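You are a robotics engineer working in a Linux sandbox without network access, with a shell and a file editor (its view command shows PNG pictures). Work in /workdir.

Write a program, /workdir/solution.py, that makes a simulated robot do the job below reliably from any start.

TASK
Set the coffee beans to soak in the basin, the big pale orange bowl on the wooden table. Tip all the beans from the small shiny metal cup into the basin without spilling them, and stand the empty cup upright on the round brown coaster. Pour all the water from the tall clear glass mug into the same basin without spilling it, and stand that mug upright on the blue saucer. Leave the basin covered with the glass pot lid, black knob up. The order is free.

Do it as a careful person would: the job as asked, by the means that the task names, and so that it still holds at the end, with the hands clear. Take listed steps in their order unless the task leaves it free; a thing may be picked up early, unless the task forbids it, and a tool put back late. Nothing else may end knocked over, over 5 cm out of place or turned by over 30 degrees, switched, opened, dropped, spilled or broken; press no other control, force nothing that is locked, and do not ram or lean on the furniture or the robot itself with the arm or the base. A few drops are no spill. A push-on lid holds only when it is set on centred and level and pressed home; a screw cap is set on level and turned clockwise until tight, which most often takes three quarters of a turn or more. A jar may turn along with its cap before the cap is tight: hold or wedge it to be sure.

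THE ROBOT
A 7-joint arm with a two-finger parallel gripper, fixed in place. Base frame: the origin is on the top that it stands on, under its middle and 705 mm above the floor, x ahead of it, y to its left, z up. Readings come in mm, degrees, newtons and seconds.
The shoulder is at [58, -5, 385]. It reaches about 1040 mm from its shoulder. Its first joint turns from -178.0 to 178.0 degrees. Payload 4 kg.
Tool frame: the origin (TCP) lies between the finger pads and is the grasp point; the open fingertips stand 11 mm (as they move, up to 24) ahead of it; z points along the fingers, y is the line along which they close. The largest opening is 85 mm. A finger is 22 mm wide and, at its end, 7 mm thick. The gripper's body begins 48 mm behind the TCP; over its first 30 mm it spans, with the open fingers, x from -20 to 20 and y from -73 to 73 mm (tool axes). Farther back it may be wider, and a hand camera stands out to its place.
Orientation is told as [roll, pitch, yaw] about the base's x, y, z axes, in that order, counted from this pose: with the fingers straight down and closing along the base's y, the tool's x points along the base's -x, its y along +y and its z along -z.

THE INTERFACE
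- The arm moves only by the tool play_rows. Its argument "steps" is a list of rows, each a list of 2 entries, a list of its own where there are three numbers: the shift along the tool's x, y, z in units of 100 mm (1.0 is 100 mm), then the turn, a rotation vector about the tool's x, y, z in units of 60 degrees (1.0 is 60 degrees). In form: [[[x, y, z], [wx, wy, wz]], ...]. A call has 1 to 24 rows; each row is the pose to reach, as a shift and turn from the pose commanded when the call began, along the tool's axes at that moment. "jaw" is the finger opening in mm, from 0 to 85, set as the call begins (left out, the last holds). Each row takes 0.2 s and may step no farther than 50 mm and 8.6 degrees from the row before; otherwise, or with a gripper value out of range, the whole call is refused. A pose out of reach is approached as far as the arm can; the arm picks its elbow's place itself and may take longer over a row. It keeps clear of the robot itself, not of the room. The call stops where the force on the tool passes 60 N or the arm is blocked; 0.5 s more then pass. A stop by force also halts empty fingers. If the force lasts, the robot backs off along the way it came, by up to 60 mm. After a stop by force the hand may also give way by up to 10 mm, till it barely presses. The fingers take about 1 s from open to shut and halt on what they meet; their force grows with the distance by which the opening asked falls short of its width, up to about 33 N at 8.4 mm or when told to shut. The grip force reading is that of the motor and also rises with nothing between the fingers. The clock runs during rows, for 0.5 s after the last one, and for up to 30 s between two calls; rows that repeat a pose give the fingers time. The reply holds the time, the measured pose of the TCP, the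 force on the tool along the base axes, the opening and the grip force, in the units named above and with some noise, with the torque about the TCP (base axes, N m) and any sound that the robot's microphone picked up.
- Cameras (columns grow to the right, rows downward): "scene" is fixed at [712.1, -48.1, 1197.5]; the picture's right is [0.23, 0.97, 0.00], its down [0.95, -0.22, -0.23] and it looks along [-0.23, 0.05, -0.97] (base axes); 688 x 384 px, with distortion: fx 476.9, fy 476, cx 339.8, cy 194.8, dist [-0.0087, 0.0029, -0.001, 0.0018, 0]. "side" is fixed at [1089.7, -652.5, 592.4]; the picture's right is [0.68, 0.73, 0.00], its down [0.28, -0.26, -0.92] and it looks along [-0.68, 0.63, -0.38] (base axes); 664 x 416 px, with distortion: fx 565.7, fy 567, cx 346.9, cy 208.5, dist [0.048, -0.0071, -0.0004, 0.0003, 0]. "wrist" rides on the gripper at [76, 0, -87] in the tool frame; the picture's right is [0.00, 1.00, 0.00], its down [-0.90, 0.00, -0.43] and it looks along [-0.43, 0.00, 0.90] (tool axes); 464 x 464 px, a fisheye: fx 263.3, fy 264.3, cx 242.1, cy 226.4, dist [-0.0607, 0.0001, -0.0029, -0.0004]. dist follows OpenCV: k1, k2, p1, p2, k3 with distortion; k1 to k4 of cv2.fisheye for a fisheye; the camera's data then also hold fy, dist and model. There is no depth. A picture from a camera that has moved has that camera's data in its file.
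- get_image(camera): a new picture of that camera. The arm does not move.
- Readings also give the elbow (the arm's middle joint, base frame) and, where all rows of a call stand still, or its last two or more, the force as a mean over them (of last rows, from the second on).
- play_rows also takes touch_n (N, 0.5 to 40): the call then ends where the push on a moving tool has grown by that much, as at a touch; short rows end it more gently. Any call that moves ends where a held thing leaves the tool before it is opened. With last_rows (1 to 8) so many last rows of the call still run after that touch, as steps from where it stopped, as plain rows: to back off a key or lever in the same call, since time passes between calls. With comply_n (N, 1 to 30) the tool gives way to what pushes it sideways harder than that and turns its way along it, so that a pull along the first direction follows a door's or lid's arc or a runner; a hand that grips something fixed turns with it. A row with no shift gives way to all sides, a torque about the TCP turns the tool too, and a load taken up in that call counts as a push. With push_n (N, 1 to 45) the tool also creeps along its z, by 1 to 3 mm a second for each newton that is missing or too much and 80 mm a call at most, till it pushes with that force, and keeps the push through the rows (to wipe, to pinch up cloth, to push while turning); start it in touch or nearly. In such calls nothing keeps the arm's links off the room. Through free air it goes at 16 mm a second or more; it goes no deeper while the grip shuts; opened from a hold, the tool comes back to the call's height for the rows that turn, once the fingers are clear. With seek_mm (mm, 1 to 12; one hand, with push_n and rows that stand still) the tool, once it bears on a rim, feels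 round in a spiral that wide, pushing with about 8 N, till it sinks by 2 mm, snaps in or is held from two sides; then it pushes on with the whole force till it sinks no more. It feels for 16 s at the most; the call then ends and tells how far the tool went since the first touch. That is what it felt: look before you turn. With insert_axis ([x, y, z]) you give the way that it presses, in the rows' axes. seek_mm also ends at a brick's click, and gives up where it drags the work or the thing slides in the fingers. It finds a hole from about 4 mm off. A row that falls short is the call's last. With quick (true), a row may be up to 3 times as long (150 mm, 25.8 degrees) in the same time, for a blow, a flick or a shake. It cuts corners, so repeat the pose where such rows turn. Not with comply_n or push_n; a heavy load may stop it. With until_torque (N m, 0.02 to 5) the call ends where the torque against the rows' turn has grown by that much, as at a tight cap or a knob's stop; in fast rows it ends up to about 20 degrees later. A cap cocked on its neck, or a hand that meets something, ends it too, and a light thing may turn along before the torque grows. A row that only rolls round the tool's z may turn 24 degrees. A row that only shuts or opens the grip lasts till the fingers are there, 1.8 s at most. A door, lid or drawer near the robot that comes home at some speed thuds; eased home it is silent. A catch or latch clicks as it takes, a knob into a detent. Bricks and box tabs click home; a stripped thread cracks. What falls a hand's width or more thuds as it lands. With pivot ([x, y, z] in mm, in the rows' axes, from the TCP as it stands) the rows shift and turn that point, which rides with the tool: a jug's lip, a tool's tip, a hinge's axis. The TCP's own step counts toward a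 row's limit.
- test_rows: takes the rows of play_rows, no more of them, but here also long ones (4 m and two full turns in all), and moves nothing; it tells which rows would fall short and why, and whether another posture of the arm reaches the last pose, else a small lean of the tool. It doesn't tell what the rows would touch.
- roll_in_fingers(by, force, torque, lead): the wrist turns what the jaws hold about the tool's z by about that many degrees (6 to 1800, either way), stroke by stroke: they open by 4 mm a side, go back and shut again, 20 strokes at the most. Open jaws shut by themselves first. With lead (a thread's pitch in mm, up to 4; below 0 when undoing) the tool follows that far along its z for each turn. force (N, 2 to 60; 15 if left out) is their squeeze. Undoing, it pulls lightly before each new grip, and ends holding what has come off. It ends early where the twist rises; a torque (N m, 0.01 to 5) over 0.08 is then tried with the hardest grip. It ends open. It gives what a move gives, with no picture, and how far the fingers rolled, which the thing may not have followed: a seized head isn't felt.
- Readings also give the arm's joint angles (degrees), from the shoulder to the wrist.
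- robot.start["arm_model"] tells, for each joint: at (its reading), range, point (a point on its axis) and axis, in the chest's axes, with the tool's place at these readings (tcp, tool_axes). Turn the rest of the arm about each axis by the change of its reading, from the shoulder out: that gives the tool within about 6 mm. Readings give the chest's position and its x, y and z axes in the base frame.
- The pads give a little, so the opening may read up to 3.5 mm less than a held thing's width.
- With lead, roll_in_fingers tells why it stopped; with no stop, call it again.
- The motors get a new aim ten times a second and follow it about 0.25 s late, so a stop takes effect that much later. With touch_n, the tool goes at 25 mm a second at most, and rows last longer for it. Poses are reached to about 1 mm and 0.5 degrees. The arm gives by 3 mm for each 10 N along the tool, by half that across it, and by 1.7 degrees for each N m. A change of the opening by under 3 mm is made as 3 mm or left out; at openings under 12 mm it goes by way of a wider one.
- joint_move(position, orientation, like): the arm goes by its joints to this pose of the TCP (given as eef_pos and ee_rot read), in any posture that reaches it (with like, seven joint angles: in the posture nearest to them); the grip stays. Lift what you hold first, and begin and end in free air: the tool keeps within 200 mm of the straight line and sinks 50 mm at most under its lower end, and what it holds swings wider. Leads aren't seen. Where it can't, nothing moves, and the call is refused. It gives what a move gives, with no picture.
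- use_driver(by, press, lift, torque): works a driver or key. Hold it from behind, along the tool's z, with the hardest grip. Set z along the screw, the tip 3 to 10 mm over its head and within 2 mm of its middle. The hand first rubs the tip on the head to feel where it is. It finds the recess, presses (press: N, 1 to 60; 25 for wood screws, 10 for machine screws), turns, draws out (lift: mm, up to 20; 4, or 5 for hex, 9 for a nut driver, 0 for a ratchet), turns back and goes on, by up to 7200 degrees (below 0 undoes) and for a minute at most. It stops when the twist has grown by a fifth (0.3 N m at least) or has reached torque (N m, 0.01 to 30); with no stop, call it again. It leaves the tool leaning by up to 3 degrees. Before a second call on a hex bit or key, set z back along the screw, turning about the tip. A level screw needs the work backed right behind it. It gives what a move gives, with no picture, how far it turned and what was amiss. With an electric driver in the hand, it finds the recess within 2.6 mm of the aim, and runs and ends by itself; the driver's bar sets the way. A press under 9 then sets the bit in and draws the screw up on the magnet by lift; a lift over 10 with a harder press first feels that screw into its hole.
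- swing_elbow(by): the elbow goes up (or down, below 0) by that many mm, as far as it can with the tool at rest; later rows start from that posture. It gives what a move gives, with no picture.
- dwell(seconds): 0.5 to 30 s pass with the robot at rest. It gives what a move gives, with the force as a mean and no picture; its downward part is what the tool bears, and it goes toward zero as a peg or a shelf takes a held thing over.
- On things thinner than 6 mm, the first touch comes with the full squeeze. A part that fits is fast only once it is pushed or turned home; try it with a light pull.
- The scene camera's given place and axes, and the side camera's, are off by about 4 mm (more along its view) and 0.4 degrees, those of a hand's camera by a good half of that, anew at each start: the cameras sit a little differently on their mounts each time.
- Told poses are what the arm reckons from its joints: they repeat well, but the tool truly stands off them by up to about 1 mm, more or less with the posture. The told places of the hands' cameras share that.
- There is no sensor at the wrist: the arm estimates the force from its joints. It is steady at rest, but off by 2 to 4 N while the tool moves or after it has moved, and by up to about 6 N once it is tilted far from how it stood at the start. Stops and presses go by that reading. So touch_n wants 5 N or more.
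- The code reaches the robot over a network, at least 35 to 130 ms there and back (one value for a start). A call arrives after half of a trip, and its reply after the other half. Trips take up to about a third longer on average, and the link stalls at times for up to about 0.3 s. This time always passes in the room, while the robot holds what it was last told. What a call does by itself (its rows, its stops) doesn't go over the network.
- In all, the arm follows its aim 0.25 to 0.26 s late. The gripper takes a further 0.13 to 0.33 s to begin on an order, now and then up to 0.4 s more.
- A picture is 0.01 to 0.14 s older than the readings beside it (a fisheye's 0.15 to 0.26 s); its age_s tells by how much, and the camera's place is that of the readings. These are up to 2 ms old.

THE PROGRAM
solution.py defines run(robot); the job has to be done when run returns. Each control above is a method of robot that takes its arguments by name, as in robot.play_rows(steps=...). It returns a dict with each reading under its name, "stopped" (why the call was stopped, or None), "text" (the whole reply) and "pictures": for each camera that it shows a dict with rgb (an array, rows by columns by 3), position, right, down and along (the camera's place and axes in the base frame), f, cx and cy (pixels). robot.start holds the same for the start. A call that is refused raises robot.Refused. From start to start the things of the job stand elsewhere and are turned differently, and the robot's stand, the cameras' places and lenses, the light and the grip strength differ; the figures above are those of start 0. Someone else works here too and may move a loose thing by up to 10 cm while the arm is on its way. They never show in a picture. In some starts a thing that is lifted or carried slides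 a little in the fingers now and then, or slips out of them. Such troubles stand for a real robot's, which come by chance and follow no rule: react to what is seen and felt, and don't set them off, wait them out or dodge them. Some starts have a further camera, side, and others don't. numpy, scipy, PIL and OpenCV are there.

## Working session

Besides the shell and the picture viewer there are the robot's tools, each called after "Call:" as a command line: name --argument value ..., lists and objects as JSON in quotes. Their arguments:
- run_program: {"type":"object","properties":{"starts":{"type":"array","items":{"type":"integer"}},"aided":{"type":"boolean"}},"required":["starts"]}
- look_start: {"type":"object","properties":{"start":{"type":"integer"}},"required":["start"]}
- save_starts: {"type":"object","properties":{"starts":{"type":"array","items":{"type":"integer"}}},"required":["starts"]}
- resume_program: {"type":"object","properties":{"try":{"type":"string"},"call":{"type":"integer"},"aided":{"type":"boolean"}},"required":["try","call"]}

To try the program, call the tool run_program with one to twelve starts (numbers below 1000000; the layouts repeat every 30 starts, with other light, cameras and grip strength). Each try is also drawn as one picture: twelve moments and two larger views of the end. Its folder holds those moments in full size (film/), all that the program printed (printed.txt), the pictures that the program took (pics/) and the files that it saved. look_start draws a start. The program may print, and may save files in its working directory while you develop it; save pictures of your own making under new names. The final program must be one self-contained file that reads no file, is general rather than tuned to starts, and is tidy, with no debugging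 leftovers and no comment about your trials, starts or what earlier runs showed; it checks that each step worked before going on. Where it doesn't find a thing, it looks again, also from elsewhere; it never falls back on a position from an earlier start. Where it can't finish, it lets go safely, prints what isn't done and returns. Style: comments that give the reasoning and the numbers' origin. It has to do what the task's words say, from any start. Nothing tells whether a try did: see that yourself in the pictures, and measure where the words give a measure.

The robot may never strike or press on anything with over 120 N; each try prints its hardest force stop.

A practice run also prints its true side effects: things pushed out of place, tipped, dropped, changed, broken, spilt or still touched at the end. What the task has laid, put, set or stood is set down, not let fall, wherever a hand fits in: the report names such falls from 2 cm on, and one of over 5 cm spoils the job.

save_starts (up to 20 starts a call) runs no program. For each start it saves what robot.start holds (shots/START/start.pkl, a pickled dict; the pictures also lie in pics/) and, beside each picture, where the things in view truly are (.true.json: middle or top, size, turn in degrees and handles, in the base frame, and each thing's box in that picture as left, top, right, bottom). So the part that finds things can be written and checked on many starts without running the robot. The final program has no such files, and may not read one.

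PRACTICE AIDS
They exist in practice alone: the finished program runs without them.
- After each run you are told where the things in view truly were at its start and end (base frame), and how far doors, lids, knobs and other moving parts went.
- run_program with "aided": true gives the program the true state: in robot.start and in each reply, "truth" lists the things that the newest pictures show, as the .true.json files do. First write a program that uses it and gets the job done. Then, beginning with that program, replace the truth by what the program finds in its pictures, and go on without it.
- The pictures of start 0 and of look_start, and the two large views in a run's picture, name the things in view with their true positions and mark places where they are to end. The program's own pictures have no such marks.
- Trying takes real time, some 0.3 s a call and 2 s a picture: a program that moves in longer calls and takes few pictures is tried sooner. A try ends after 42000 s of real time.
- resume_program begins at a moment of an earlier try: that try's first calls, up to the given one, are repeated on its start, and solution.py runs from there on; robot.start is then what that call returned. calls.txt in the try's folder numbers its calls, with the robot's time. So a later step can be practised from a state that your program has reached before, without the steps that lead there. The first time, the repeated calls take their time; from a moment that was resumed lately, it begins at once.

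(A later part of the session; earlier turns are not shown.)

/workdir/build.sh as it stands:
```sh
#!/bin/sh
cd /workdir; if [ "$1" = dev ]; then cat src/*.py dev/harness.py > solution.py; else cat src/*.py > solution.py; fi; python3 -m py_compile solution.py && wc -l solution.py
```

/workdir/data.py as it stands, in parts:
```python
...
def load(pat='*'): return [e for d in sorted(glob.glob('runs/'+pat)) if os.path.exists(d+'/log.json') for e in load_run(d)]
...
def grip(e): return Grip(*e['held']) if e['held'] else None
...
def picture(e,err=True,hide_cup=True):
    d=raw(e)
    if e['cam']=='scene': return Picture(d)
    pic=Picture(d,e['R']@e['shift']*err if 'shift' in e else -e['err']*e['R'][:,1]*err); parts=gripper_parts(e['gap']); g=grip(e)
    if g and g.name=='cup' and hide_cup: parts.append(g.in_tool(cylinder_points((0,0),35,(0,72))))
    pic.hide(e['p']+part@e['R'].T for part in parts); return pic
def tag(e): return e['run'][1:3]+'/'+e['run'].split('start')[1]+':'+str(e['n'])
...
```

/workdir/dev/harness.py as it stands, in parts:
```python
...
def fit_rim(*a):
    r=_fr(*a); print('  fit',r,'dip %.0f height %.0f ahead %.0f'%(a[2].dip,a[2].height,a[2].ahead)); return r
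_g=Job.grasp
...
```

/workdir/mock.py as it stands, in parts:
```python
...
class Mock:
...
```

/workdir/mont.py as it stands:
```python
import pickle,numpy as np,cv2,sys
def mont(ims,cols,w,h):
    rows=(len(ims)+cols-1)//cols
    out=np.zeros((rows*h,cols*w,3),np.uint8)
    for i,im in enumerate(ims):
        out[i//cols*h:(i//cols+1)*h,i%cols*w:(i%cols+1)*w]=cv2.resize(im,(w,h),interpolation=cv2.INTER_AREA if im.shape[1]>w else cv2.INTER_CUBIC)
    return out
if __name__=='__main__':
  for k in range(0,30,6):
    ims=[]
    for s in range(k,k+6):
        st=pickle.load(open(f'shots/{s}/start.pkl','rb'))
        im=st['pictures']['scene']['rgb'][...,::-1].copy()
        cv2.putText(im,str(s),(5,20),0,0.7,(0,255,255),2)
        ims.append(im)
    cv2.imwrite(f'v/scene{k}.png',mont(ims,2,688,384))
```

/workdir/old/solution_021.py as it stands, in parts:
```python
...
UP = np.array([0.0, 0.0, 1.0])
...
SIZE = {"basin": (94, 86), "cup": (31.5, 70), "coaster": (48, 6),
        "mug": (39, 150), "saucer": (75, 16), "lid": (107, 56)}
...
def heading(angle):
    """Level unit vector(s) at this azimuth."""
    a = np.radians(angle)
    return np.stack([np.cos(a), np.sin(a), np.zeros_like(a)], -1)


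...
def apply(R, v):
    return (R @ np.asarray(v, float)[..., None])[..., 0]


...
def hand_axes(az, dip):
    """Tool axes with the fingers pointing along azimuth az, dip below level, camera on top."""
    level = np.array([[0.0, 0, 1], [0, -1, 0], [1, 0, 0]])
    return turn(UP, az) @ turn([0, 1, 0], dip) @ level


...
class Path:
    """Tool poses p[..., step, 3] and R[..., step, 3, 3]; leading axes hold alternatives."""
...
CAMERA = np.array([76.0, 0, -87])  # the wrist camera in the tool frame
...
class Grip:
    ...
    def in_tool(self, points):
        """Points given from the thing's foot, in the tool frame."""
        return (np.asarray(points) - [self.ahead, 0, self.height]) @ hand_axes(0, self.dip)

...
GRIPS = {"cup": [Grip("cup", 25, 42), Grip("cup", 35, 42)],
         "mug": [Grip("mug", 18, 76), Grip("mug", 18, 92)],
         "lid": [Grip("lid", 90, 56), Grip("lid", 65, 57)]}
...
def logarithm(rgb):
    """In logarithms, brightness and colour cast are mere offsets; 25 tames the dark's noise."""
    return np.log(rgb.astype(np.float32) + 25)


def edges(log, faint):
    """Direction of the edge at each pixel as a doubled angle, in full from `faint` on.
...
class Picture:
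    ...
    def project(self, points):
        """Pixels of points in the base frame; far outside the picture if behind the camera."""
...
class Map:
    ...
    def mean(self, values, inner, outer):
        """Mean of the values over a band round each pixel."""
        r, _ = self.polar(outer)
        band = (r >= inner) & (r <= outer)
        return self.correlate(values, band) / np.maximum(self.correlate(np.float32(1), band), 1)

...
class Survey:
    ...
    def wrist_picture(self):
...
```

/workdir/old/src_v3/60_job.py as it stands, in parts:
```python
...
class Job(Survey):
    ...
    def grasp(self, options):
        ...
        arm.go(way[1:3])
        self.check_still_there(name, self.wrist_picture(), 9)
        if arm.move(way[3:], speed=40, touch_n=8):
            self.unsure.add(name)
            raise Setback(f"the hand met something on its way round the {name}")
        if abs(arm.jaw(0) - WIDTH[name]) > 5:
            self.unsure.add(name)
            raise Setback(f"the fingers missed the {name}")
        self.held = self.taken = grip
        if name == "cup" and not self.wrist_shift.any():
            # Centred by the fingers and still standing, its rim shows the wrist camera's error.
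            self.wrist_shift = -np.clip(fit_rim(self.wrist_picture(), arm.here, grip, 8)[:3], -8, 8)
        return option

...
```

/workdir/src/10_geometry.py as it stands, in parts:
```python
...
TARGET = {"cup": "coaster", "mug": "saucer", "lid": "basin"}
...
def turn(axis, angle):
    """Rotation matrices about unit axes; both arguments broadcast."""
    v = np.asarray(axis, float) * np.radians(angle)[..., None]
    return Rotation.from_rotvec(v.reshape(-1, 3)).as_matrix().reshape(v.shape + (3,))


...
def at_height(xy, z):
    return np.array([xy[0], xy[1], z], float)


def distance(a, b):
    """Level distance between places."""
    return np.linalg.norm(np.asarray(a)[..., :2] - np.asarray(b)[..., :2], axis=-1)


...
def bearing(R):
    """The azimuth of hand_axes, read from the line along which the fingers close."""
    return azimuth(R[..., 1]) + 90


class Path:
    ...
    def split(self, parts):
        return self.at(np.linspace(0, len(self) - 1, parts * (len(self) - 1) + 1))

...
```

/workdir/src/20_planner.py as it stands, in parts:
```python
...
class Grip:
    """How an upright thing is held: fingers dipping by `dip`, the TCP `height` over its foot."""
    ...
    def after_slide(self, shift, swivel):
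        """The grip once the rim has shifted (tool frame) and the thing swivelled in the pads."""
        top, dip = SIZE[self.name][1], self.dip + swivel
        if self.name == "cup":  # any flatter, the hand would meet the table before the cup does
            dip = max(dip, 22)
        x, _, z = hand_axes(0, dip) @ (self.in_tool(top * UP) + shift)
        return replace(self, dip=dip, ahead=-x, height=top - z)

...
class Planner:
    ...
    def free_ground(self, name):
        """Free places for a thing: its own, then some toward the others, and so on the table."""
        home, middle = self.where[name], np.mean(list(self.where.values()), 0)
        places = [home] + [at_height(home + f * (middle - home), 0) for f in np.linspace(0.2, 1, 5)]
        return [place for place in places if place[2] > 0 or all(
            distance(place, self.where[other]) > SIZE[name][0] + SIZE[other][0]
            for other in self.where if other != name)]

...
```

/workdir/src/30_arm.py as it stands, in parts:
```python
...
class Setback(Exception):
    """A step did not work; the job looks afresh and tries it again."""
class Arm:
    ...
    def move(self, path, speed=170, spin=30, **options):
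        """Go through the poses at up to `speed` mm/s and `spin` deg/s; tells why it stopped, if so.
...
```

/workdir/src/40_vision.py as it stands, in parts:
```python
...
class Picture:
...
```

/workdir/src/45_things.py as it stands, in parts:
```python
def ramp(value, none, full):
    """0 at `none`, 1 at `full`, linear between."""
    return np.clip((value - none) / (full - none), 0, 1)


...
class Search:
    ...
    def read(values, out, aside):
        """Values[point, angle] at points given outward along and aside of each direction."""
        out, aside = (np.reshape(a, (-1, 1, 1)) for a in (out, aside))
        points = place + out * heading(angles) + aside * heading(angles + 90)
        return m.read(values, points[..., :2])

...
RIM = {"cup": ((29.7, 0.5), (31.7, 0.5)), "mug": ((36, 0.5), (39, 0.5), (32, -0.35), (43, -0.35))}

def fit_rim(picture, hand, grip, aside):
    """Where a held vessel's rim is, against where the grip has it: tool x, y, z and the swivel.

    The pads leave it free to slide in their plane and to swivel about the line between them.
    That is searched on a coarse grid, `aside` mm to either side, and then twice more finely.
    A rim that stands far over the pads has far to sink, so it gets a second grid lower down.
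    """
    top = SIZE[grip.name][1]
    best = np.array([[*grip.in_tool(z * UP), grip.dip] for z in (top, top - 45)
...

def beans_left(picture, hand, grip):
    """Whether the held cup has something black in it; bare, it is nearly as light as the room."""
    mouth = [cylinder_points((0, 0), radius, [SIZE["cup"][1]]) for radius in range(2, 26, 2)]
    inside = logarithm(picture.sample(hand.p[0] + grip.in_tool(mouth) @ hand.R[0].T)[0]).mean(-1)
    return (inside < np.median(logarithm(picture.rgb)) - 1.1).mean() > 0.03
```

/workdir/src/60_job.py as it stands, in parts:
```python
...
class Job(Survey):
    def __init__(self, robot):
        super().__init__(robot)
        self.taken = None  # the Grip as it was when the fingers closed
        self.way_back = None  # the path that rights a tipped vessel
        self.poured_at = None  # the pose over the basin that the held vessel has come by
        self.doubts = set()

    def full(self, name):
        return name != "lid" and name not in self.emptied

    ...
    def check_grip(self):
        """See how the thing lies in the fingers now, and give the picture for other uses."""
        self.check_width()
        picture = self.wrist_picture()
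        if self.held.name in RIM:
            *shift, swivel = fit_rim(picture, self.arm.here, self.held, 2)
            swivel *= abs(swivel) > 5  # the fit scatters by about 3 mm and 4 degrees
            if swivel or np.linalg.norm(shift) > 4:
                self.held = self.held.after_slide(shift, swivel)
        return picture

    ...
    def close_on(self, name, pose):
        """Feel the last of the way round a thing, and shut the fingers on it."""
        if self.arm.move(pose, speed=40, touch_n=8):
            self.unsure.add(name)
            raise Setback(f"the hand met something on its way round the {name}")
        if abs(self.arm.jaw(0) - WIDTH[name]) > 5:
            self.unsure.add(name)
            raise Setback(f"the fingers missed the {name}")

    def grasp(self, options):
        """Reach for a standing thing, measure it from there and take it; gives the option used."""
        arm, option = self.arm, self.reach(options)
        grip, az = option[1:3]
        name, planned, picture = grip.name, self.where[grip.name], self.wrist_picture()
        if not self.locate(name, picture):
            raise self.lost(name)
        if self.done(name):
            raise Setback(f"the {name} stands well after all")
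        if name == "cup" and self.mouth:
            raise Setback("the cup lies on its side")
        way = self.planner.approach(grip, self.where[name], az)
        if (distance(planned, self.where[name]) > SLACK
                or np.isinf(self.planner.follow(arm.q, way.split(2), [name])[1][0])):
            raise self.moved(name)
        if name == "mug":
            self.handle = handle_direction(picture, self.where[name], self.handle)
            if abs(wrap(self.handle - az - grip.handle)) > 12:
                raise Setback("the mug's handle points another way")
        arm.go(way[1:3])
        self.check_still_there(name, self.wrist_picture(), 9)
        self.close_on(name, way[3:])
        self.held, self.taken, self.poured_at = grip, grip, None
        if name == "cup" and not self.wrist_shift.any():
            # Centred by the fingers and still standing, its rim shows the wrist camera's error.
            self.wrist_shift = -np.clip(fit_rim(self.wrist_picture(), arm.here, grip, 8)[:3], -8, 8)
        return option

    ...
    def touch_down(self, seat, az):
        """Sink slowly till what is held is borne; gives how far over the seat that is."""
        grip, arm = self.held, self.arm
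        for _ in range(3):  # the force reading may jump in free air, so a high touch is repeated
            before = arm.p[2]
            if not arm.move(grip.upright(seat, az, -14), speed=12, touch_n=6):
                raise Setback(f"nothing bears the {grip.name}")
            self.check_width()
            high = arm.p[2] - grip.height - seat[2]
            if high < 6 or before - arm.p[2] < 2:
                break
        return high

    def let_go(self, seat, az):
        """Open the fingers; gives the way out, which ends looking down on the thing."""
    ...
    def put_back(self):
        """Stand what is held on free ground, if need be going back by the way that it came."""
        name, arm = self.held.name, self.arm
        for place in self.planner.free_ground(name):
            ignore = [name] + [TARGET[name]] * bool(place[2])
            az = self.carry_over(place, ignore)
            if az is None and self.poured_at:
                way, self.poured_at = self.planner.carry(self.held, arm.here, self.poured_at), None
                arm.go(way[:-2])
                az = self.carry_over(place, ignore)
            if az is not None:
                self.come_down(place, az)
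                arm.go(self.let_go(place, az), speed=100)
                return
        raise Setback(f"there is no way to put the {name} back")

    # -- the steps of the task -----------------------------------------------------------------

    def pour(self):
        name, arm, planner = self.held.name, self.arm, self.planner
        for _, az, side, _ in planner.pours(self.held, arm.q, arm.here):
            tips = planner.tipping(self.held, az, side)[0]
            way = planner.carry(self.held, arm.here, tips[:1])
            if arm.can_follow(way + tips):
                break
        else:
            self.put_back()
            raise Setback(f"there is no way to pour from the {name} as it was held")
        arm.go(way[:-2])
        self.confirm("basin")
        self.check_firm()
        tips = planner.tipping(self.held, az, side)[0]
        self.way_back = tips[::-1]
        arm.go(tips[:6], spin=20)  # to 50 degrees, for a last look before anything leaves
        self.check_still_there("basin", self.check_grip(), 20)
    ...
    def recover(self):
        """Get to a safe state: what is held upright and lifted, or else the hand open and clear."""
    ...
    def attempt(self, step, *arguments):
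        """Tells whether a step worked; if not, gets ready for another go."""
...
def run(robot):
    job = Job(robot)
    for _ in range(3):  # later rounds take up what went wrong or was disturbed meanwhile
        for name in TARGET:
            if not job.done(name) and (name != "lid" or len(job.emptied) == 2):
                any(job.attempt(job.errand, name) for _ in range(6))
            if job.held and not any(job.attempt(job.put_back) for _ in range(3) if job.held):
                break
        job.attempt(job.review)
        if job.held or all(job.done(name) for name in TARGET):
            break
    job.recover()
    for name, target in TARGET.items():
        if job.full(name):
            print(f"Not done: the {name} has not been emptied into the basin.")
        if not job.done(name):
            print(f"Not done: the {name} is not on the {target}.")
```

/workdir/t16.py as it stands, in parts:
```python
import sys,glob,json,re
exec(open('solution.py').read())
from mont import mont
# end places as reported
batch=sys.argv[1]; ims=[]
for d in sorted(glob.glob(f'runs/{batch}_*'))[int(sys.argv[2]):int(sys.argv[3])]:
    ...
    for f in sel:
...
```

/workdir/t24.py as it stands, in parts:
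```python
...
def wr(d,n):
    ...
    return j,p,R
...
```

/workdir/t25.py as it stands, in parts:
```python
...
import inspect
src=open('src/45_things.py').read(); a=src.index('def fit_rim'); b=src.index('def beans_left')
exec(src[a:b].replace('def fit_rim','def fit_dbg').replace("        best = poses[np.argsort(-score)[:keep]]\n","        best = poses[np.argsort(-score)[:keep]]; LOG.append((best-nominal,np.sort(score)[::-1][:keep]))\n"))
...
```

```bash
cd /workdir && python3 - <<'E'
s=open('src/45_things.py').read()
a=s.index('def fit_rim'); b=s.index('def beans_left')
new='''def fit_rim(picture, hand, grips, aside):
    """Where a held vessel's rim is, against where the first grip has it: tool x, y, z and swivel.

    The pads leave it free to slide in their plane and to swivel about the line between them. That
    is searched on a coarse grid round each of the likely grips, `aside` mm to either side; a rim
    that stands far over the pads has far to sink, so it gets a second grid lower down. Streaks in
    the glass can outdo the rim on so coarse a grid, so twelve distinct matches are refined.
    """
    name, top = grips[0].name, SIZE[grips[0].name][1]
    field = np.dstack(edges(logarithm(picture.rgb), 0.012))
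    likely = np.array([[-grip.ahead, 0, top - grip.height, grip.dip] for grip in grips])

    def grids(seeds, spans, steps, blur):
        """Poses[seed, n, 4] on a grid round each seed, and their scores."""
        grid = itertools.product(*(np.arange(-a, a + b / 2, b) for a, b in zip(spans, steps)))
        poses = (seeds[:, None] + np.array(list(grid))).reshape(-1, 4)
        smooth, axes = cv2.GaussianBlur(field, (0, 0), blur), hand_axes(0, poses[:, 3])
        score = np.zeros(len(poses))
        for part in np.array_split(np.arange(len(poses)), 1 + len(poses) // 10000):
            for radius, weight in RIM[name]:
                ring = poses[part, None, :3] + radius * heading(np.arange(0, 360, 4)) @ axes[part]
                uv = picture.project(hand.p[0] + ring @ hand.R[0].T)
                along = np.roll(uv, -1, 1) - np.roll(uv, 1, 1)
                normal = 2 * np.arctan2(along[..., 0], -along[..., 1])
                cosine, sine = np.moveaxis(cv2.remap(smooth, uv, None, cv2.INTER_LINEAR), -1, 0)
                score[part] += weight * np.average(cosine * np.cos(normal) + sine * np.sin(normal),
                                                   1, np.linalg.norm(along, axis=-1))
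        lie = np.c_[apply(axes, poses[:, :3]), poses[:, 3]]  # in the vessel's axes, as in `likely`
        score *= ramp(axes[:, 2] @ CAMERA - lie[:, 2], 5, 20)  # edge on, any line fits
        score *= lie[:, 2] > 5  # any lower, the pads would not hold it
        # The rim scores about 0.45 and streaks up to 0.1 less, so a close call goes to the smaller
        # change; a slide along the axis, the way its weight pulls, counts least.
        score -= (np.abs(lie[:, None] - likely) @ [0.004, 0, 0.001, 0.002]).min(1)
        return poses.reshape(len(seeds), -1, 4), score.reshape(len(seeds), -1)

    seeds = np.array([[*grip.in_tool(z * UP), grip.dip] for grip in grips for z in (top, top - 45)
                      if z == top or z > grip.height])
    poses, score = grids(np.unique(seeds, axis=0), (27, aside, 16, 21), (1.5, 2, 2, 3), 2.5)
    poses, score, best = poses.reshape(-1, 4), score.ravel(), np.empty((12, 4))
    for match in best:
        match[:] = poses[score.argmax()]
        score[np.abs(poses - match).max(1) < 3.5] = -1
    for spans, steps, blur in (((1.5, 1.5, 1.5, 2.4), (0.75, 1.5, 0.75, 1.2), 1.2),
                               ((0.8, 0.6, 0.8, 1), (0.4, 0.6, 0.4, 0.5), 1)):
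        poses, score = grids(best, spans, steps, blur)
        best = poses[np.arange(len(best)), score.argmax(1)]
    return best[score.max(1).argmax()] - seeds[0]


'''
open('src/45_things.py','w').write(s[:a]+new+s[b:])
s=open('src/60_job.py').read()
s=s.replace("*shift, swivel = fit_rim(picture, self.arm.here, self.held, 2)","*shift, swivel = fit_rim(picture, self.arm.here, [self.held, self.taken], 2)")
s=s.replace("""            self.wrist_shift = -np.clip(fit_rim(self.wrist_picture(), arm.here, grip, 8)[:3], -8, 8)
""","""            error = fit_rim(self.wrist_picture(), arm.here, [grip], 8)[:3]
            self.wrist_shift = -np.clip(error, -8, 8)
""")
open('src/60_job.py','w').write(s)
s=open('dev/harness.py').read()
s=s.replace("(a[2].dip,a[2].height,a[2].ahead)","(a[2][0].dip,a[2][0].height,a[2][0].ahead)")
open('dev/harness.py','w').write(s)
E
nproc; cat > t29.py <<'E'
from t24 import *
ns={}; exec(open('old/solution_021.py').read(),ns)
def err(e,g,o):
    t=e['truth'][g.name]; A=hand_axes(0,g.dip+o[3]); top=SIZE[g.name][1]; rim=g.in_tool(top*UP)+o[:3]
    c=e['p']+e['R']@(rim+(-top/2*UP+(19.5*heading(g.handle) if g.name=='mug' else 0))@A); tilt=np.degrees(np.arccos((e['R']@A[2])[2]))
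    d=(c-t['centre'])@e['R']; return np.hypot(d[0],d[2]),abs(tilt-t['tilt'])
name,part=sys.argv[1],int(sys.argv[2])
L=[e for e in load('0*') if e['cam']=='wrist' and e.get('held') and e['held'][0]==name and 'shift' in e and name in e.get('seen',[]) and e['held'][2]<130 and e['who'][1]=='check_grip']
print(len(L),flush=True); E=[]
for e in L[part::2]:
    g=grip(e); pic=picture(e); H=Path(e['p'],e['R']); t=time.process_time()
    first=min(GRIPS[name],key=lambda f:abs(f.height-g.height)+abs(f.dip-g.dip)*(name=='cup'))
    a=fit_rim(pic,H,[g,first],2); t=time.process_time()-t; b=ns['fit_rim'](pic,H,g,2); ea,eb=err(e,g,a),err(e,g,b); E.append([*ea,*eb,t])
    if max(ea[0],eb[0])>7 or max(ea[1],eb[1])>6: print(tag(e),e['who'][2],'g %.0f %.0f %.0f'%(g.dip,g.height,g.ahead),'new',a,np.array(ea),'old',b,np.array(eb),flush=True)
print(np.mean(E,0),np.max(E,0))
E
(OMP_NUM_THREADS=1 python3 t29.py mug 0 > o1.txt 2>&1 &  OMP_NUM_THREADS=1 python3 t29.py mug 1 > o2.txt 2>&1; wait); cat o1.txt o2.txt
```

```text
2
115
13/64:99 come_down g 25 95 1 new [-0.4  0.   0.  -2.9] [7.9 3.1] old [-0.8  0.   0.  -4.1] [9.3 4.3]
[3.  1.3 3.2 1.3 2.9] [7.9 4.1 9.3 4.7 4.1]
115
13/45:69 come_down g 18 70 4 new [-0.   0.6  1.6  3.7] [7. 1.] old [0.  0.5 2.  4.2] [7.6 1.5]
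13/64:59 errand g 18 92 0 new [-24.8   0.    7.9  16.2] [21.7 15.4] old [-24.8   0.    7.9  16.2] [21.7 15.4]
13/64:80 errand g 18 92 0 new [ 1.5 -0.6 -2.4  1.8] [2.8 1.5] old [ 4.9 -1.5 -2.9 12.1] [15.4 11.8]
14/64:59 errand g 18 92 0 new [ 0.7 -0.6 -1.6  1.3] [2.  1.3] old [ 3.  -1.5 -1.5  9.1] [12.4  9.1]
17/304:31 pour g 18 98 5 new [ 1.1  4.1 -4.9  2.2] [12.5  4. ] old [ 1.1  4.1 -4.8  2.3] [12.3  3.9]
[3.3 1.3 3.7 1.7 2.8] [21.7 15.4 21.7 15.4  4.2]
```

```bash
cd /workdir && cat > t30.py <<'E'
from t24 import *
d='runs/021_start452'; rng=np.random.default_rng(0); g0=Grip('mug',18,76)
j,p,R=wr(d,71); shift=np.array([2.6,-1.4,-2.3])
for k in range(10):
    s=shift+rng.normal(0,.6,3); R2=R@turn([0,1,0],rng.normal(0,.4))
    print(fit_rim(Picture(j,R@s),Path(p,R2),[g0,g0],2),end=' ',flush=True)
bad=g0.after_slide([-20.7,1.5,19.8],-22.2); print(); print(bad)
for n in (71,79,88,94,148):
    j,p,R=wr(d,n); r=fit_rim(Picture(j,R@shift),Path(p,R),[bad,g0],2); print(n,r,bad.after_slide(r[:3],r[3]))
E
(OMP_NUM_THREADS=1 python3 t30.py > o1.txt 2>&1;OMP_NUM_THREADS=1 python3 t29.py cup 1 >> o1.txt 2>&1 ) &  OMP_NUM_THREADS=1 python3 t29.py cup 0 > o2.txt 2>&1; wait; cat o1.txt o2.txt
```

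```text
[ 3.3  0.6 -1.9  1. ] [ 3.4  0.9 -1.6  0.5] [ 3.   0.  -2.9  0.7] [ 1.8  0.6 -3.9  1. ] [ 3.3  0.6 -1.9  0.5] [ 3.4  2.  -2.4  1.2] [ 3.8  0.9 -3.6  1.2] [ 3.   0.9 -2.9  1.2] [ 3.4  1.5 -2.1  0.7] [ 3.   0.6 -0.8  0.2] 
Grip(name='mug', dip=-4.199999999999999, height=np.float64(100.67987009947956), handle=None, ahead=np.float64(6.697360894980319))
71 [-0.4  2.   0.7  0. ] Grip(name='mug', dip=np.float64(-4.199999999999999), height=np.float64(100.97766342851878), handle=None, ahead=np.float64(5.973607391928526))
79 [ 23.7   1.1 -21.1  23.9] Grip(name='mug', dip=np.float64(19.7), height=np.float64(72.78678964370062), handle=None, ahead=np.float64(-2.0297496565523927))
88 [ 24.    0.6 -22.5  22.7] Grip(name='mug', dip=np.float64(18.5), height=np.float64(71.9692108760168), handle=None, ahead=np.float64(0.8517396432200077))
94 [ 24.1   1.5 -21.9  22.9] Grip(name='mug', dip=np.float64(18.7), height=np.float64(72.1277510700894), handle=None, ahead=np.float64(-0.05236116042023648))
148 [ 23.4   0.  -18.7  19.7] Grip(name='mug', dip=np.float64(15.5), height=np.float64(73.81077311562575), handle=None, ahead=np.float64(1.4596594698979948))
145
13/64:38 confirm g 35 42 0 new [ 1.9 -0.9 -1.6  0. ] [5.5 0.1] old [ 2.6 -0.5 -2.  -2.9] [7.3 2.8]
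/workdir/t29.py:5: RuntimeWarning: invalid value encountered in arccos
  c=e['p']+e['R']@(rim+(-top/2*UP+(19.5*heading(g.handle) if g.name=='mug' else 0))@A); tilt=np.degrees(np.arccos((e['R']@A[2])[2]))
[1.9 nan 2.  nan 0.7] [5.5 nan 7.3 nan 1.1]
145
[1.6 1.  1.8 0.7 0.7] [5.3 4.1 5.7 2.8 1.2]
```

```bash
cd /workdir && python3 - <<'E'
s=open('src/60_job.py').read()
def rep(a,b):
    global s
    assert s.count(a)==1,a
    s=s.replace(a,b)
rep("""        self.way_back = None  # the path that rights a tipped vessel
""","""        self.misread = False  # whether touch has belied what the held vessel's rim seemed to show
        self.way_back = None  # the path that rights a tipped vessel
""")
rep("        if self.held.name in RIM:\n","        if self.held.name in RIM and not self.misread:\n")
rep("""            raise Setback(f"the fingers missed the {name}")
""","""            raise Setback(f"the fingers missed the {name}")
        self.misread, self.poured_at = False, None
""")
rep("        self.held, self.taken, self.poured_at = grip, grip, None\n","        self.held = self.taken = grip\n")
rep("""                raise Setback(f"nothing bears the {grip.name}")
""","""                self.held, self.misread = self.taken, True  # it hangs less low than it seemed to
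                raise Setback(f"nothing bears the {grip.name}")
""")
rep("""        raise Setback(f"there is no way to put the {name} back")
""","""        raise Setback(f"there is no way to put the {name} back")

    def put_down_by_feel(self):
        \"\"\"The last resort: level to the nearest free ground, down till it is borne, and open.\"\"\"
        name, arm = self.held.name, self.arm
        place = min(self.planner.free_ground(name) or [arm.p], key=lambda p: distance(p, arm.p))
        arm.move(Path(at_height(place, arm.p[2]), arm.R), speed=60)
        place, az = at_height(arm.p, 0), bearing(arm.R)
        self.touch_down(place, az)
        self.let_go(place, az)
        self.unsure.add(name)
        self.recover()

    def free_hand(self):
        \"\"\"Tells whether the hand is empty now; what cannot be set down is not let fall.\"\"\"
        for step in 3 * [self.put_back] + 2 * [self.put_down_by_feel]:
            if self.held:
                self.attempt(step)
        return not self.held
""")
rep("""            if job.held and not any(job.attempt(job.put_back) for _ in range(3) if job.held):
                break
""","""            if not job.free_hand():
                break
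""")
open('src/60_job.py','w').write(s)
E
cat mock.py; cat dev/resume304.py; ls runs | tail -30; cat runs/021_start452/printed.txt
```

```text
import sys,glob,time,pickle,json
import tplan
exec(''.join(open(f).read() for f in sorted(glob.glob('src/*.py'))))
np.set_printoptions(precision=1,suppress=True,linewidth=170)
class Refused(Exception): pass
class Mock:
    Refused=Refused
    def __init__(s,seed,move=None,verbose=False):
        s.start,s.W,s.h=tplan.layout(seed); s.kin=Kinematics(s.start); s.q=np.array(s.start['joint angles'],float); s.gap=85.3; s.held=None; s.t=0; s.n=0; s.pics=0
        s.move=move; s.top=0; s.rng=np.random.default_rng(seed); s.mingap=(99,''); s.v=verbose; s.poured={}
    def pose(s): p,R=s.kin.forward(s.q[None])[:2]; return p[0],R[0]
    def reply(s,stopped=None):
        p,R=s.pose(); s.n+=1
        return {'t':s.t,'eef_pos':p.tolist(),'ee_rot':Rotation.from_matrix(R@FINGERS_DOWN).as_euler('xyz',degrees=True).tolist(),'joint angles':s.q.tolist(),'finger_gap':s.gap,'stopped':stopped,'text':'','contact_force':[0,0,0]}
    def update(s):
        p,R=s.pose(); s.top=max(s.top,p[2])
        if s.held:
            n,off,A=s.held; s.W[n]=p+R@off; M=R@A
            if n=='mug': s.h=float(azimuth(M[:,0]))
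            if M[2,2]<-0.3: s.poured[n]=distance(s.W[n]+M[:,2]*SIZE[n][1],s.W['basin']).round()
        if s.move and s.move!=(s.held or [0])[0] and distance(p,s.W[s.move])<200 and p[2]<300:
            for _ in range(100):
                new=s.W[s.move]+s.rng.uniform(50,100)*heading(s.rng.uniform(0,360))
                if all(distance(new,v)>SIZE[k][0]+SIZE[s.move][0]+30 for k,v in s.W.items() if k!=s.move) and distance(new,s.kin.shoulder)<940 and (np.abs(new[:2]-PLATE_MIDDLE)-PLATE_HALF).max()>SIZE[s.move][0]+15: s.W[s.move]=new; break
            s.move=None
    def play_rows(s,steps,jaw=None,touch_n=None):
        p0,R0=s.pose(); a=np.array(steps,float); assert 1<=len(a)<=24
        d=np.diff(np.r_[np.zeros((1,2,3)),a],axis=0); assert np.linalg.norm(d[:,0],axis=1).max()<=.5 and np.linalg.norm(d[:,1],axis=1).max()<=8.6/60,np.linalg.norm(d,axis=2).max(0)
        if jaw is not None:
            if jaw>80:
                s.gap=85.3
                if s.held: s.W[s.held[0]]=s.W[s.held[0]].copy()
                s.held=None
            elif not s.held:
                s.gap=0
                for n in WIDTH:
                    if distance(p0,s.W[n])<12 and p0[2]<s.W[n][2]+SIZE[n][1]+8: s.held=(n,(s.W[n]-p0)@R0,R0.T@turn(UP,s.h)); s.gap=WIDTH[n]
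        last=p0
        for sh,w in a:
            p=p0+R0@sh*100; R=R0@turn(w,60.); s.t+=max(.2,np.linalg.norm(p-last)/25 if touch_n else 0); last=p
            for _ in range(4): q,e,_=s.kin.step(s.q[None],p[None],R[None]); s.q=q[0]
            s.update()
            if e[0]>3: return s.reply('short')
            if s.held and touch_n:
                n=s.held[0]; floor=max([0]+[SEAT[k] for k in SEAT if distance(s.W[k],s.W[n])<SIZE[k][0]])
                if s.W[n][2]<floor: s.t+=.5; return s.reply('touch')
        s.t+=.5; return s.reply()
    def test_rows(s,steps): return {'text':'every row is in reach'}
    def dwell(s,seconds): s.t+=seconds; return s.reply()
    def joint_move(s,position,orientation,like): s.t+=1+np.abs(np.array(like)-s.q).max()/25; s.q=np.array(like); s.update(); return s.reply()
    def get_image(s,camera): s.pics+=1; return {'pictures':{camera:s.start['pictures'][camera]}}
def search(self,name,picture,middle,half=NEARBY,mark=None):
    w=self.robot.W[name]
    if distance(w,middle)>half or mark=='fallen_cup': return 0.1,middle
    return 0.9,at_height(w+(0 if picture.fisheye else np.array([8,-9,0])),middle[2])
Survey.search=search
def fit_rim(*a): return np.full(4,1e-3)
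def beans_left(*a): return False
def refine(picture,name,place): return place
def handle_direction(picture,place,e=None): return M.h
if __name__=='__main__':
  for seed in eval(sys.argv[1]):
    mv=sys.argv[2] if len(sys.argv)>2 else None
    if mv=='any': mv=list(SIZE)[(seed+seed//30)%6]
    if mv=='tgt': mv=['basin','coaster','saucer'][(seed+seed//30)%3]
    M=Mock(seed,mv); t=time.time(); print('==',seed,mv); run(M)
    print('   sim %.0f calls %d pics %d cpu %.0f'%(M.t,M.n,M.pics,time.time()-t),{n:round(float(distance(M.W[n],M.W[k]))) for n,k in TARGET.items()},M.poured,'top %.0f'%M.top,flush=True)

_init2=Job.__init__
def _i2(self,robot):
    _init2(self,robot); self.emptied.add('cup'); self.wrist_shift=np.array([1e-3,0,0])
Job.__init__=_i2
016_start305
016_start307
016_start310
016_start315
016_start318
016_start320
016_start321
016_start322
016_start323
017_start304
018_start24
018_start27
018_start4
019_start27
019_start4
020_start25
020_start26
020_start28
021_start444
021_start445
021_start446
021_start447
021_start448
021_start449
021_start450
021_start452
021_start454
021_start457
021_start464
021_start468
Setback: nothing bears the mug.
Setback: nothing bears the mug.
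Setback: nothing bears the mug.
Setback: nothing bears the mug.
Setback: nothing bears the mug.
Setback: nothing bears the mug.
Setback: nothing bears the mug.
Setback: nothing bears the mug.
Setback: nothing bears the mug.
Not done: the mug has not been emptied into the basin.
Not done: the mug is not on the saucer.
Not done: the lid is not on the basin.
```

```bash
cd /workdir && cat > m3.py <<'E'
import sys
src=open('mock.py').read().split("if __name__=='__main__':")[0]; exec(src)
mode=sys.argv[1]
if mode=='false':
    def fit_rim(picture,hand,grips,aside):
        g=grips[0]
        return np.array([-20.7,1.5,19.8,-22.2]) if g.name=='mug' and g.dip>10 and g.height<130 else np.full(4,1e-3)
if mode=='noway':
    _co=Job.carry_over
    def co(self,seat,ignore): return None if self.held.name==sys.argv[3] else _co(self,seat,ignore)
    Job.carry_over=co
for seed in eval(sys.argv[2]):
    M=Mock(seed,None); t=time.time(); print('==',seed); run(M)
    print('   sim %.0f calls %d pics %d cpu %.0f'%(M.t,M.n,M.pics,time.time()-t),{n:round(float(distance(M.W[n],M.W[k]))) for n,k in TARGET.items()},M.poured,'held',M.held and M.held[0],{n:M.W[n][2].round() for n in TARGET},flush=True)
E
(OMP_NUM_THREADS=1 python3 m3.py false "(2,5)" > o1.txt 2>&1;  OMP_NUM_THREADS=1 python3 m3.py noway "(3,)" cup >> o1.txt 2>&1) & OMP_NUM_THREADS=1 python3 m3.py noway "(2,)" lid > o2.txt 2>&1; OMP_NUM_THREADS=1 python3 m3.py noway "(7,)" mug >> o2.txt 2>&1; wait; uniq -c o1.txt; uniq -c o2.txt
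```

```text
      1 == 2
      1 Setback: nothing bears the mug.
      1    sim 209 calls 70 pics 36 cpu 22 {'cup': 0, 'mug': 0, 'lid': 0} {'cup': np.float64(13.0), 'mug': np.float64(12.0)} held None {'cup': np.float64(6.0), 'mug': np.float64(5.0), 'lid': np.float64(86.0)}
      1 == 5
      1 Setback: nothing bears the mug.
      1    sim 231 calls 80 pics 38 cpu 14 {'cup': 0, 'mug': 0, 'lid': 0} {'cup': np.float64(13.0), 'mug': np.float64(14.0)} held None {'cup': np.float64(6.0), 'mug': np.float64(4.0), 'lid': np.float64(86.0)}
      1 == 3
      9 Setback: there is no way to put the cup back.
     12 Setback: there is no way to grasp.
      1 Not done: the cup is not on the coaster.
      1    sim 229 calls 83 pics 56 cpu 14 {'cup': 132, 'mug': 0, 'lid': 0} {'cup': np.float64(13.0), 'mug': np.float64(12.0)} held None {'cup': np.float64(-0.0), 'mug': np.float64(5.0), 'lid': np.float64(86.0)}
      1 == 2
     27 Setback: there is no way to put the lid back.
      1 Not done: the lid is not on the basin.
      1    sim 395 calls 154 pics 75 cpu 25 {'cup': 0, 'mug': 0, 'lid': 494} {'cup': np.float64(13.0), 'mug': np.float64(12.0)} held None {'cup': np.float64(6.0), 'mug': np.float64(5.0), 'lid': np.float64(-1.0)}
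      1 == 7
      9 Setback: there is no way to put the mug back.
     30 Setback: there is no way to grasp.
      1 Not done: the mug is not on the saucer.
      1 Not done: the lid is not on the basin.
      1    sim 214 calls 84 pics 68 cpu 75 {'cup': 0, 'mug': 336, 'lid': 331} {'cup': np.float64(13.0), 'mug': np.float64(14.0)} held None {'cup': np.float64(6.0), 'mug': np.float64(-1.0), 'lid': np.float64(0.0)}
```

```bash
cd /workdir && grep -n "misread\|free_hand\|put_down_by_feel" src/60_job.py && (OMP_NUM_THREADS=1 timeout 560 python3 mock.py "range(0,15)" > o1.txt 2>&1 & OMP_NUM_THREADS=1 timeout 560 python3 mock.py "range(15,30)" > o2.txt 2>&1; wait); cat o1.txt o2.txt | sed 's/np.float64//g' | paste -sd' ' | sed 's/== /\n/g' | cut -c1-190; ./build.sh; awk 'length>100' solution.py
```

```text
17:        self.misread = False  # whether touch has belied what the held vessel's rim seemed to show
58:        if self.held.name in RIM and not self.misread:
106:        self.misread, self.poured_at = False, None
209:                self.held, self.misread = self.taken, True  # it hangs less low than it seemed to
243:    def put_down_by_feel(self):
254:    def free_hand(self):
256:        for step in 3 * [self.put_back] + 2 * [self.put_down_by_feel]:
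388:            if not job.free_hand():

0 None    sim 176 calls 60 pics 33 cpu 13 {'cup': 0, 'mug': 0, 'lid': 0} {'cup': (13.0), 'mug': (12.0)} top 821 
1 None    sim 235 calls 82 pics 37 cpu 12 {'cup': 0, 'mug': 0, 'lid': 0} {'cup': (13.0), 'mug': (13.0)} top 488 
2 None    sim 190 calls 61 pics 33 cpu 20 {'cup': 0, 'mug': 0, 'lid': 0} {'cup': (13.0), 'mug': (12.0)} top 660 
3 None    sim 179 calls 61 pics 33 cpu 13 {'cup': 0, 'mug': 0, 'lid': 0} {'cup': (13.0), 'mug': (12.0)} top 613 
4 None    sim 186 calls 62 pics 33 cpu 12 {'cup': 0, 'mug': 0, 'lid': 0} {'cup': (13.0), 'mug': (12.0)} top 867 
5 None    sim 212 calls 70 pics 35 cpu 13 {'cup': 0, 'mug': 0, 'lid': 0} {'cup': (13.0), 'mug': (14.0)} top 624 
6 None    sim 185 calls 61 pics 33 cpu 12 {'cup': 0, 'mug': 0, 'lid': 0} {'cup': (13.0), 'mug': (12.0)} top 888 
7 None    sim 205 calls 68 pics 35 cpu 12 {'cup': 0, 'mug': 0, 'lid': 0} {'cup': (13.0), 'mug': (14.0)} top 524 
8 None    sim 186 calls 61 pics 33 cpu 12 {'cup': 0, 'mug': 0, 'lid': 0} {'cup': (13.0), 'mug': (12.0)} top 877 
9 None    sim 192 calls 63 pics 33 cpu 13 {'cup': 0, 'mug': 0, 'lid': 0} {'cup': (13.0), 'mug': (12.0)} top 770 
10 None    sim 185 calls 63 pics 33 cpu 18 {'cup': 0, 'mug': 0, 'lid': 0} {'cup': (13.0), 'mug': (12.0)} top 824 
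11 None    sim 189 calls 61 pics 33 cpu 14 {'cup': 0, 'mug': 0, 'lid': 0} {'cup': (13.0), 'mug': (12.0)} top 463 
12 None    sim 178 calls 61 pics 33 cpu 15 {'cup': 0, 'mug': 0, 'lid': 0} {'cup': (13.0), 'mug': (12.0)} top 848 
13 None    sim 175 calls 59 pics 33 cpu 13 {'cup': 0, 'mug': 0, 'lid': 0} {'cup': (13.0), 'mug': (12.0)} top 551 
14 None    sim 201 calls 71 pics 35 cpu 13 {'cup': 0, 'mug': 0, 'lid': 0} {'cup': (13.0), 'mug': (14.0)} top 744 
15 None    sim 179 calls 62 pics 33 cpu 10 {'cup': 0, 'mug': 0, 'lid': 0} {'cup': (13.0), 'mug': (12.0)} top 553 
16 None    sim 171 calls 60 pics 33 cpu 11 {'cup': 0, 'mug': 0, 'lid': 0} {'cup': (13.0), 'mug': (12.0)} top 703 
17 None    sim 181 calls 60 pics 33 cpu 14 {'cup': 0, 'mug': 0, 'lid': 0} {'cup': (13.0), 'mug': (12.0)} top 380 
18 None    sim 202 calls 69 pics 35 cpu 14 {'cup': 0, 'mug': 0, 'lid': 0} {'cup': (13.0), 'mug': (14.0)} top 740 
19 None    sim 181 calls 60 pics 33 cpu 12 {'cup': 0, 'mug': 0, 'lid': 0} {'cup': (13.0), 'mug': (12.0)} top 585 
20 None    sim 179 calls 62 pics 33 cpu 12 {'cup': 0, 'mug': 0, 'lid': 0} {'cup': (13.0), 'mug': (12.0)} top 579 
21 None    sim 181 calls 61 pics 33 cpu 13 {'cup': 0, 'mug': 0, 'lid': 0} {'cup': (13.0), 'mug': (12.0)} top 674 
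22 None    sim 183 calls 60 pics 33 cpu 13 {'cup': 0, 'mug': 0, 'lid': 0} {'cup': (13.0), 'mug': (12.0)} top 623 
23 None    sim 179 calls 59 pics 33 cpu 13 {'cup': 0, 'mug': 0, 'lid': 0} {'cup': (13.0), 'mug': (12.0)} top 510 
24 None    sim 186 calls 62 pics 33 cpu 14 {'cup': 0, 'mug': 0, 'lid': 0} {'cup': (13.0), 'mug': (12.0)} top 786 
25 None    sim 186 calls 61 pics 33 cpu 12 {'cup': 0, 'mug': 0, 'lid': 0} {'cup': (13.0), 'mug': (12.0)} top 440 
26 None    sim 183 calls 63 pics 33 cpu 13 {'cup': 0, 'mug': 0, 'lid': 0} {'cup': (13.0), 'mug': (12.0)} top 628 
27 None    sim 193 calls 64 pics 33 cpu 14 {'cup': 0, 'mug': 0, 'lid': 0} {'cup': (13.0), 'mug': (12.0)} top 686 
28 None    sim 221 calls 75 pics 35 cpu 12 {'cup': 0, 'mug': 0, 'lid': 0} {'cup': (13.0), 'mug': (14.0)} top 710 
29 None    sim 180 calls 60 pics 33 cpu 13 {'cup': 0, 'mug': 0, 'lid': 0} {'cup': (13.0), 'mug': (12.0)} top 756
1720 solution.py
```

```bash
cd /workdir && python3 t16.py 021 0 6 && cp v/t.png v/a.png && python3 t16.py 021 6 12 && cp v/t.png v/b.png; ls runs/021_start444 runs/021_start444/film
```

```text
runs/021_start444:
calls.txt
film
film.png
pics
printed.txt
solution.py

runs/021_start444/film:
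00_0s.png
01_15s.png
02_34s.png
03_57s.png
04_78s.png
05_98s.png
06_110s.png
07_137s.png
08_172s.png
09_211s.png
10_244s.png
11_267s.png
```

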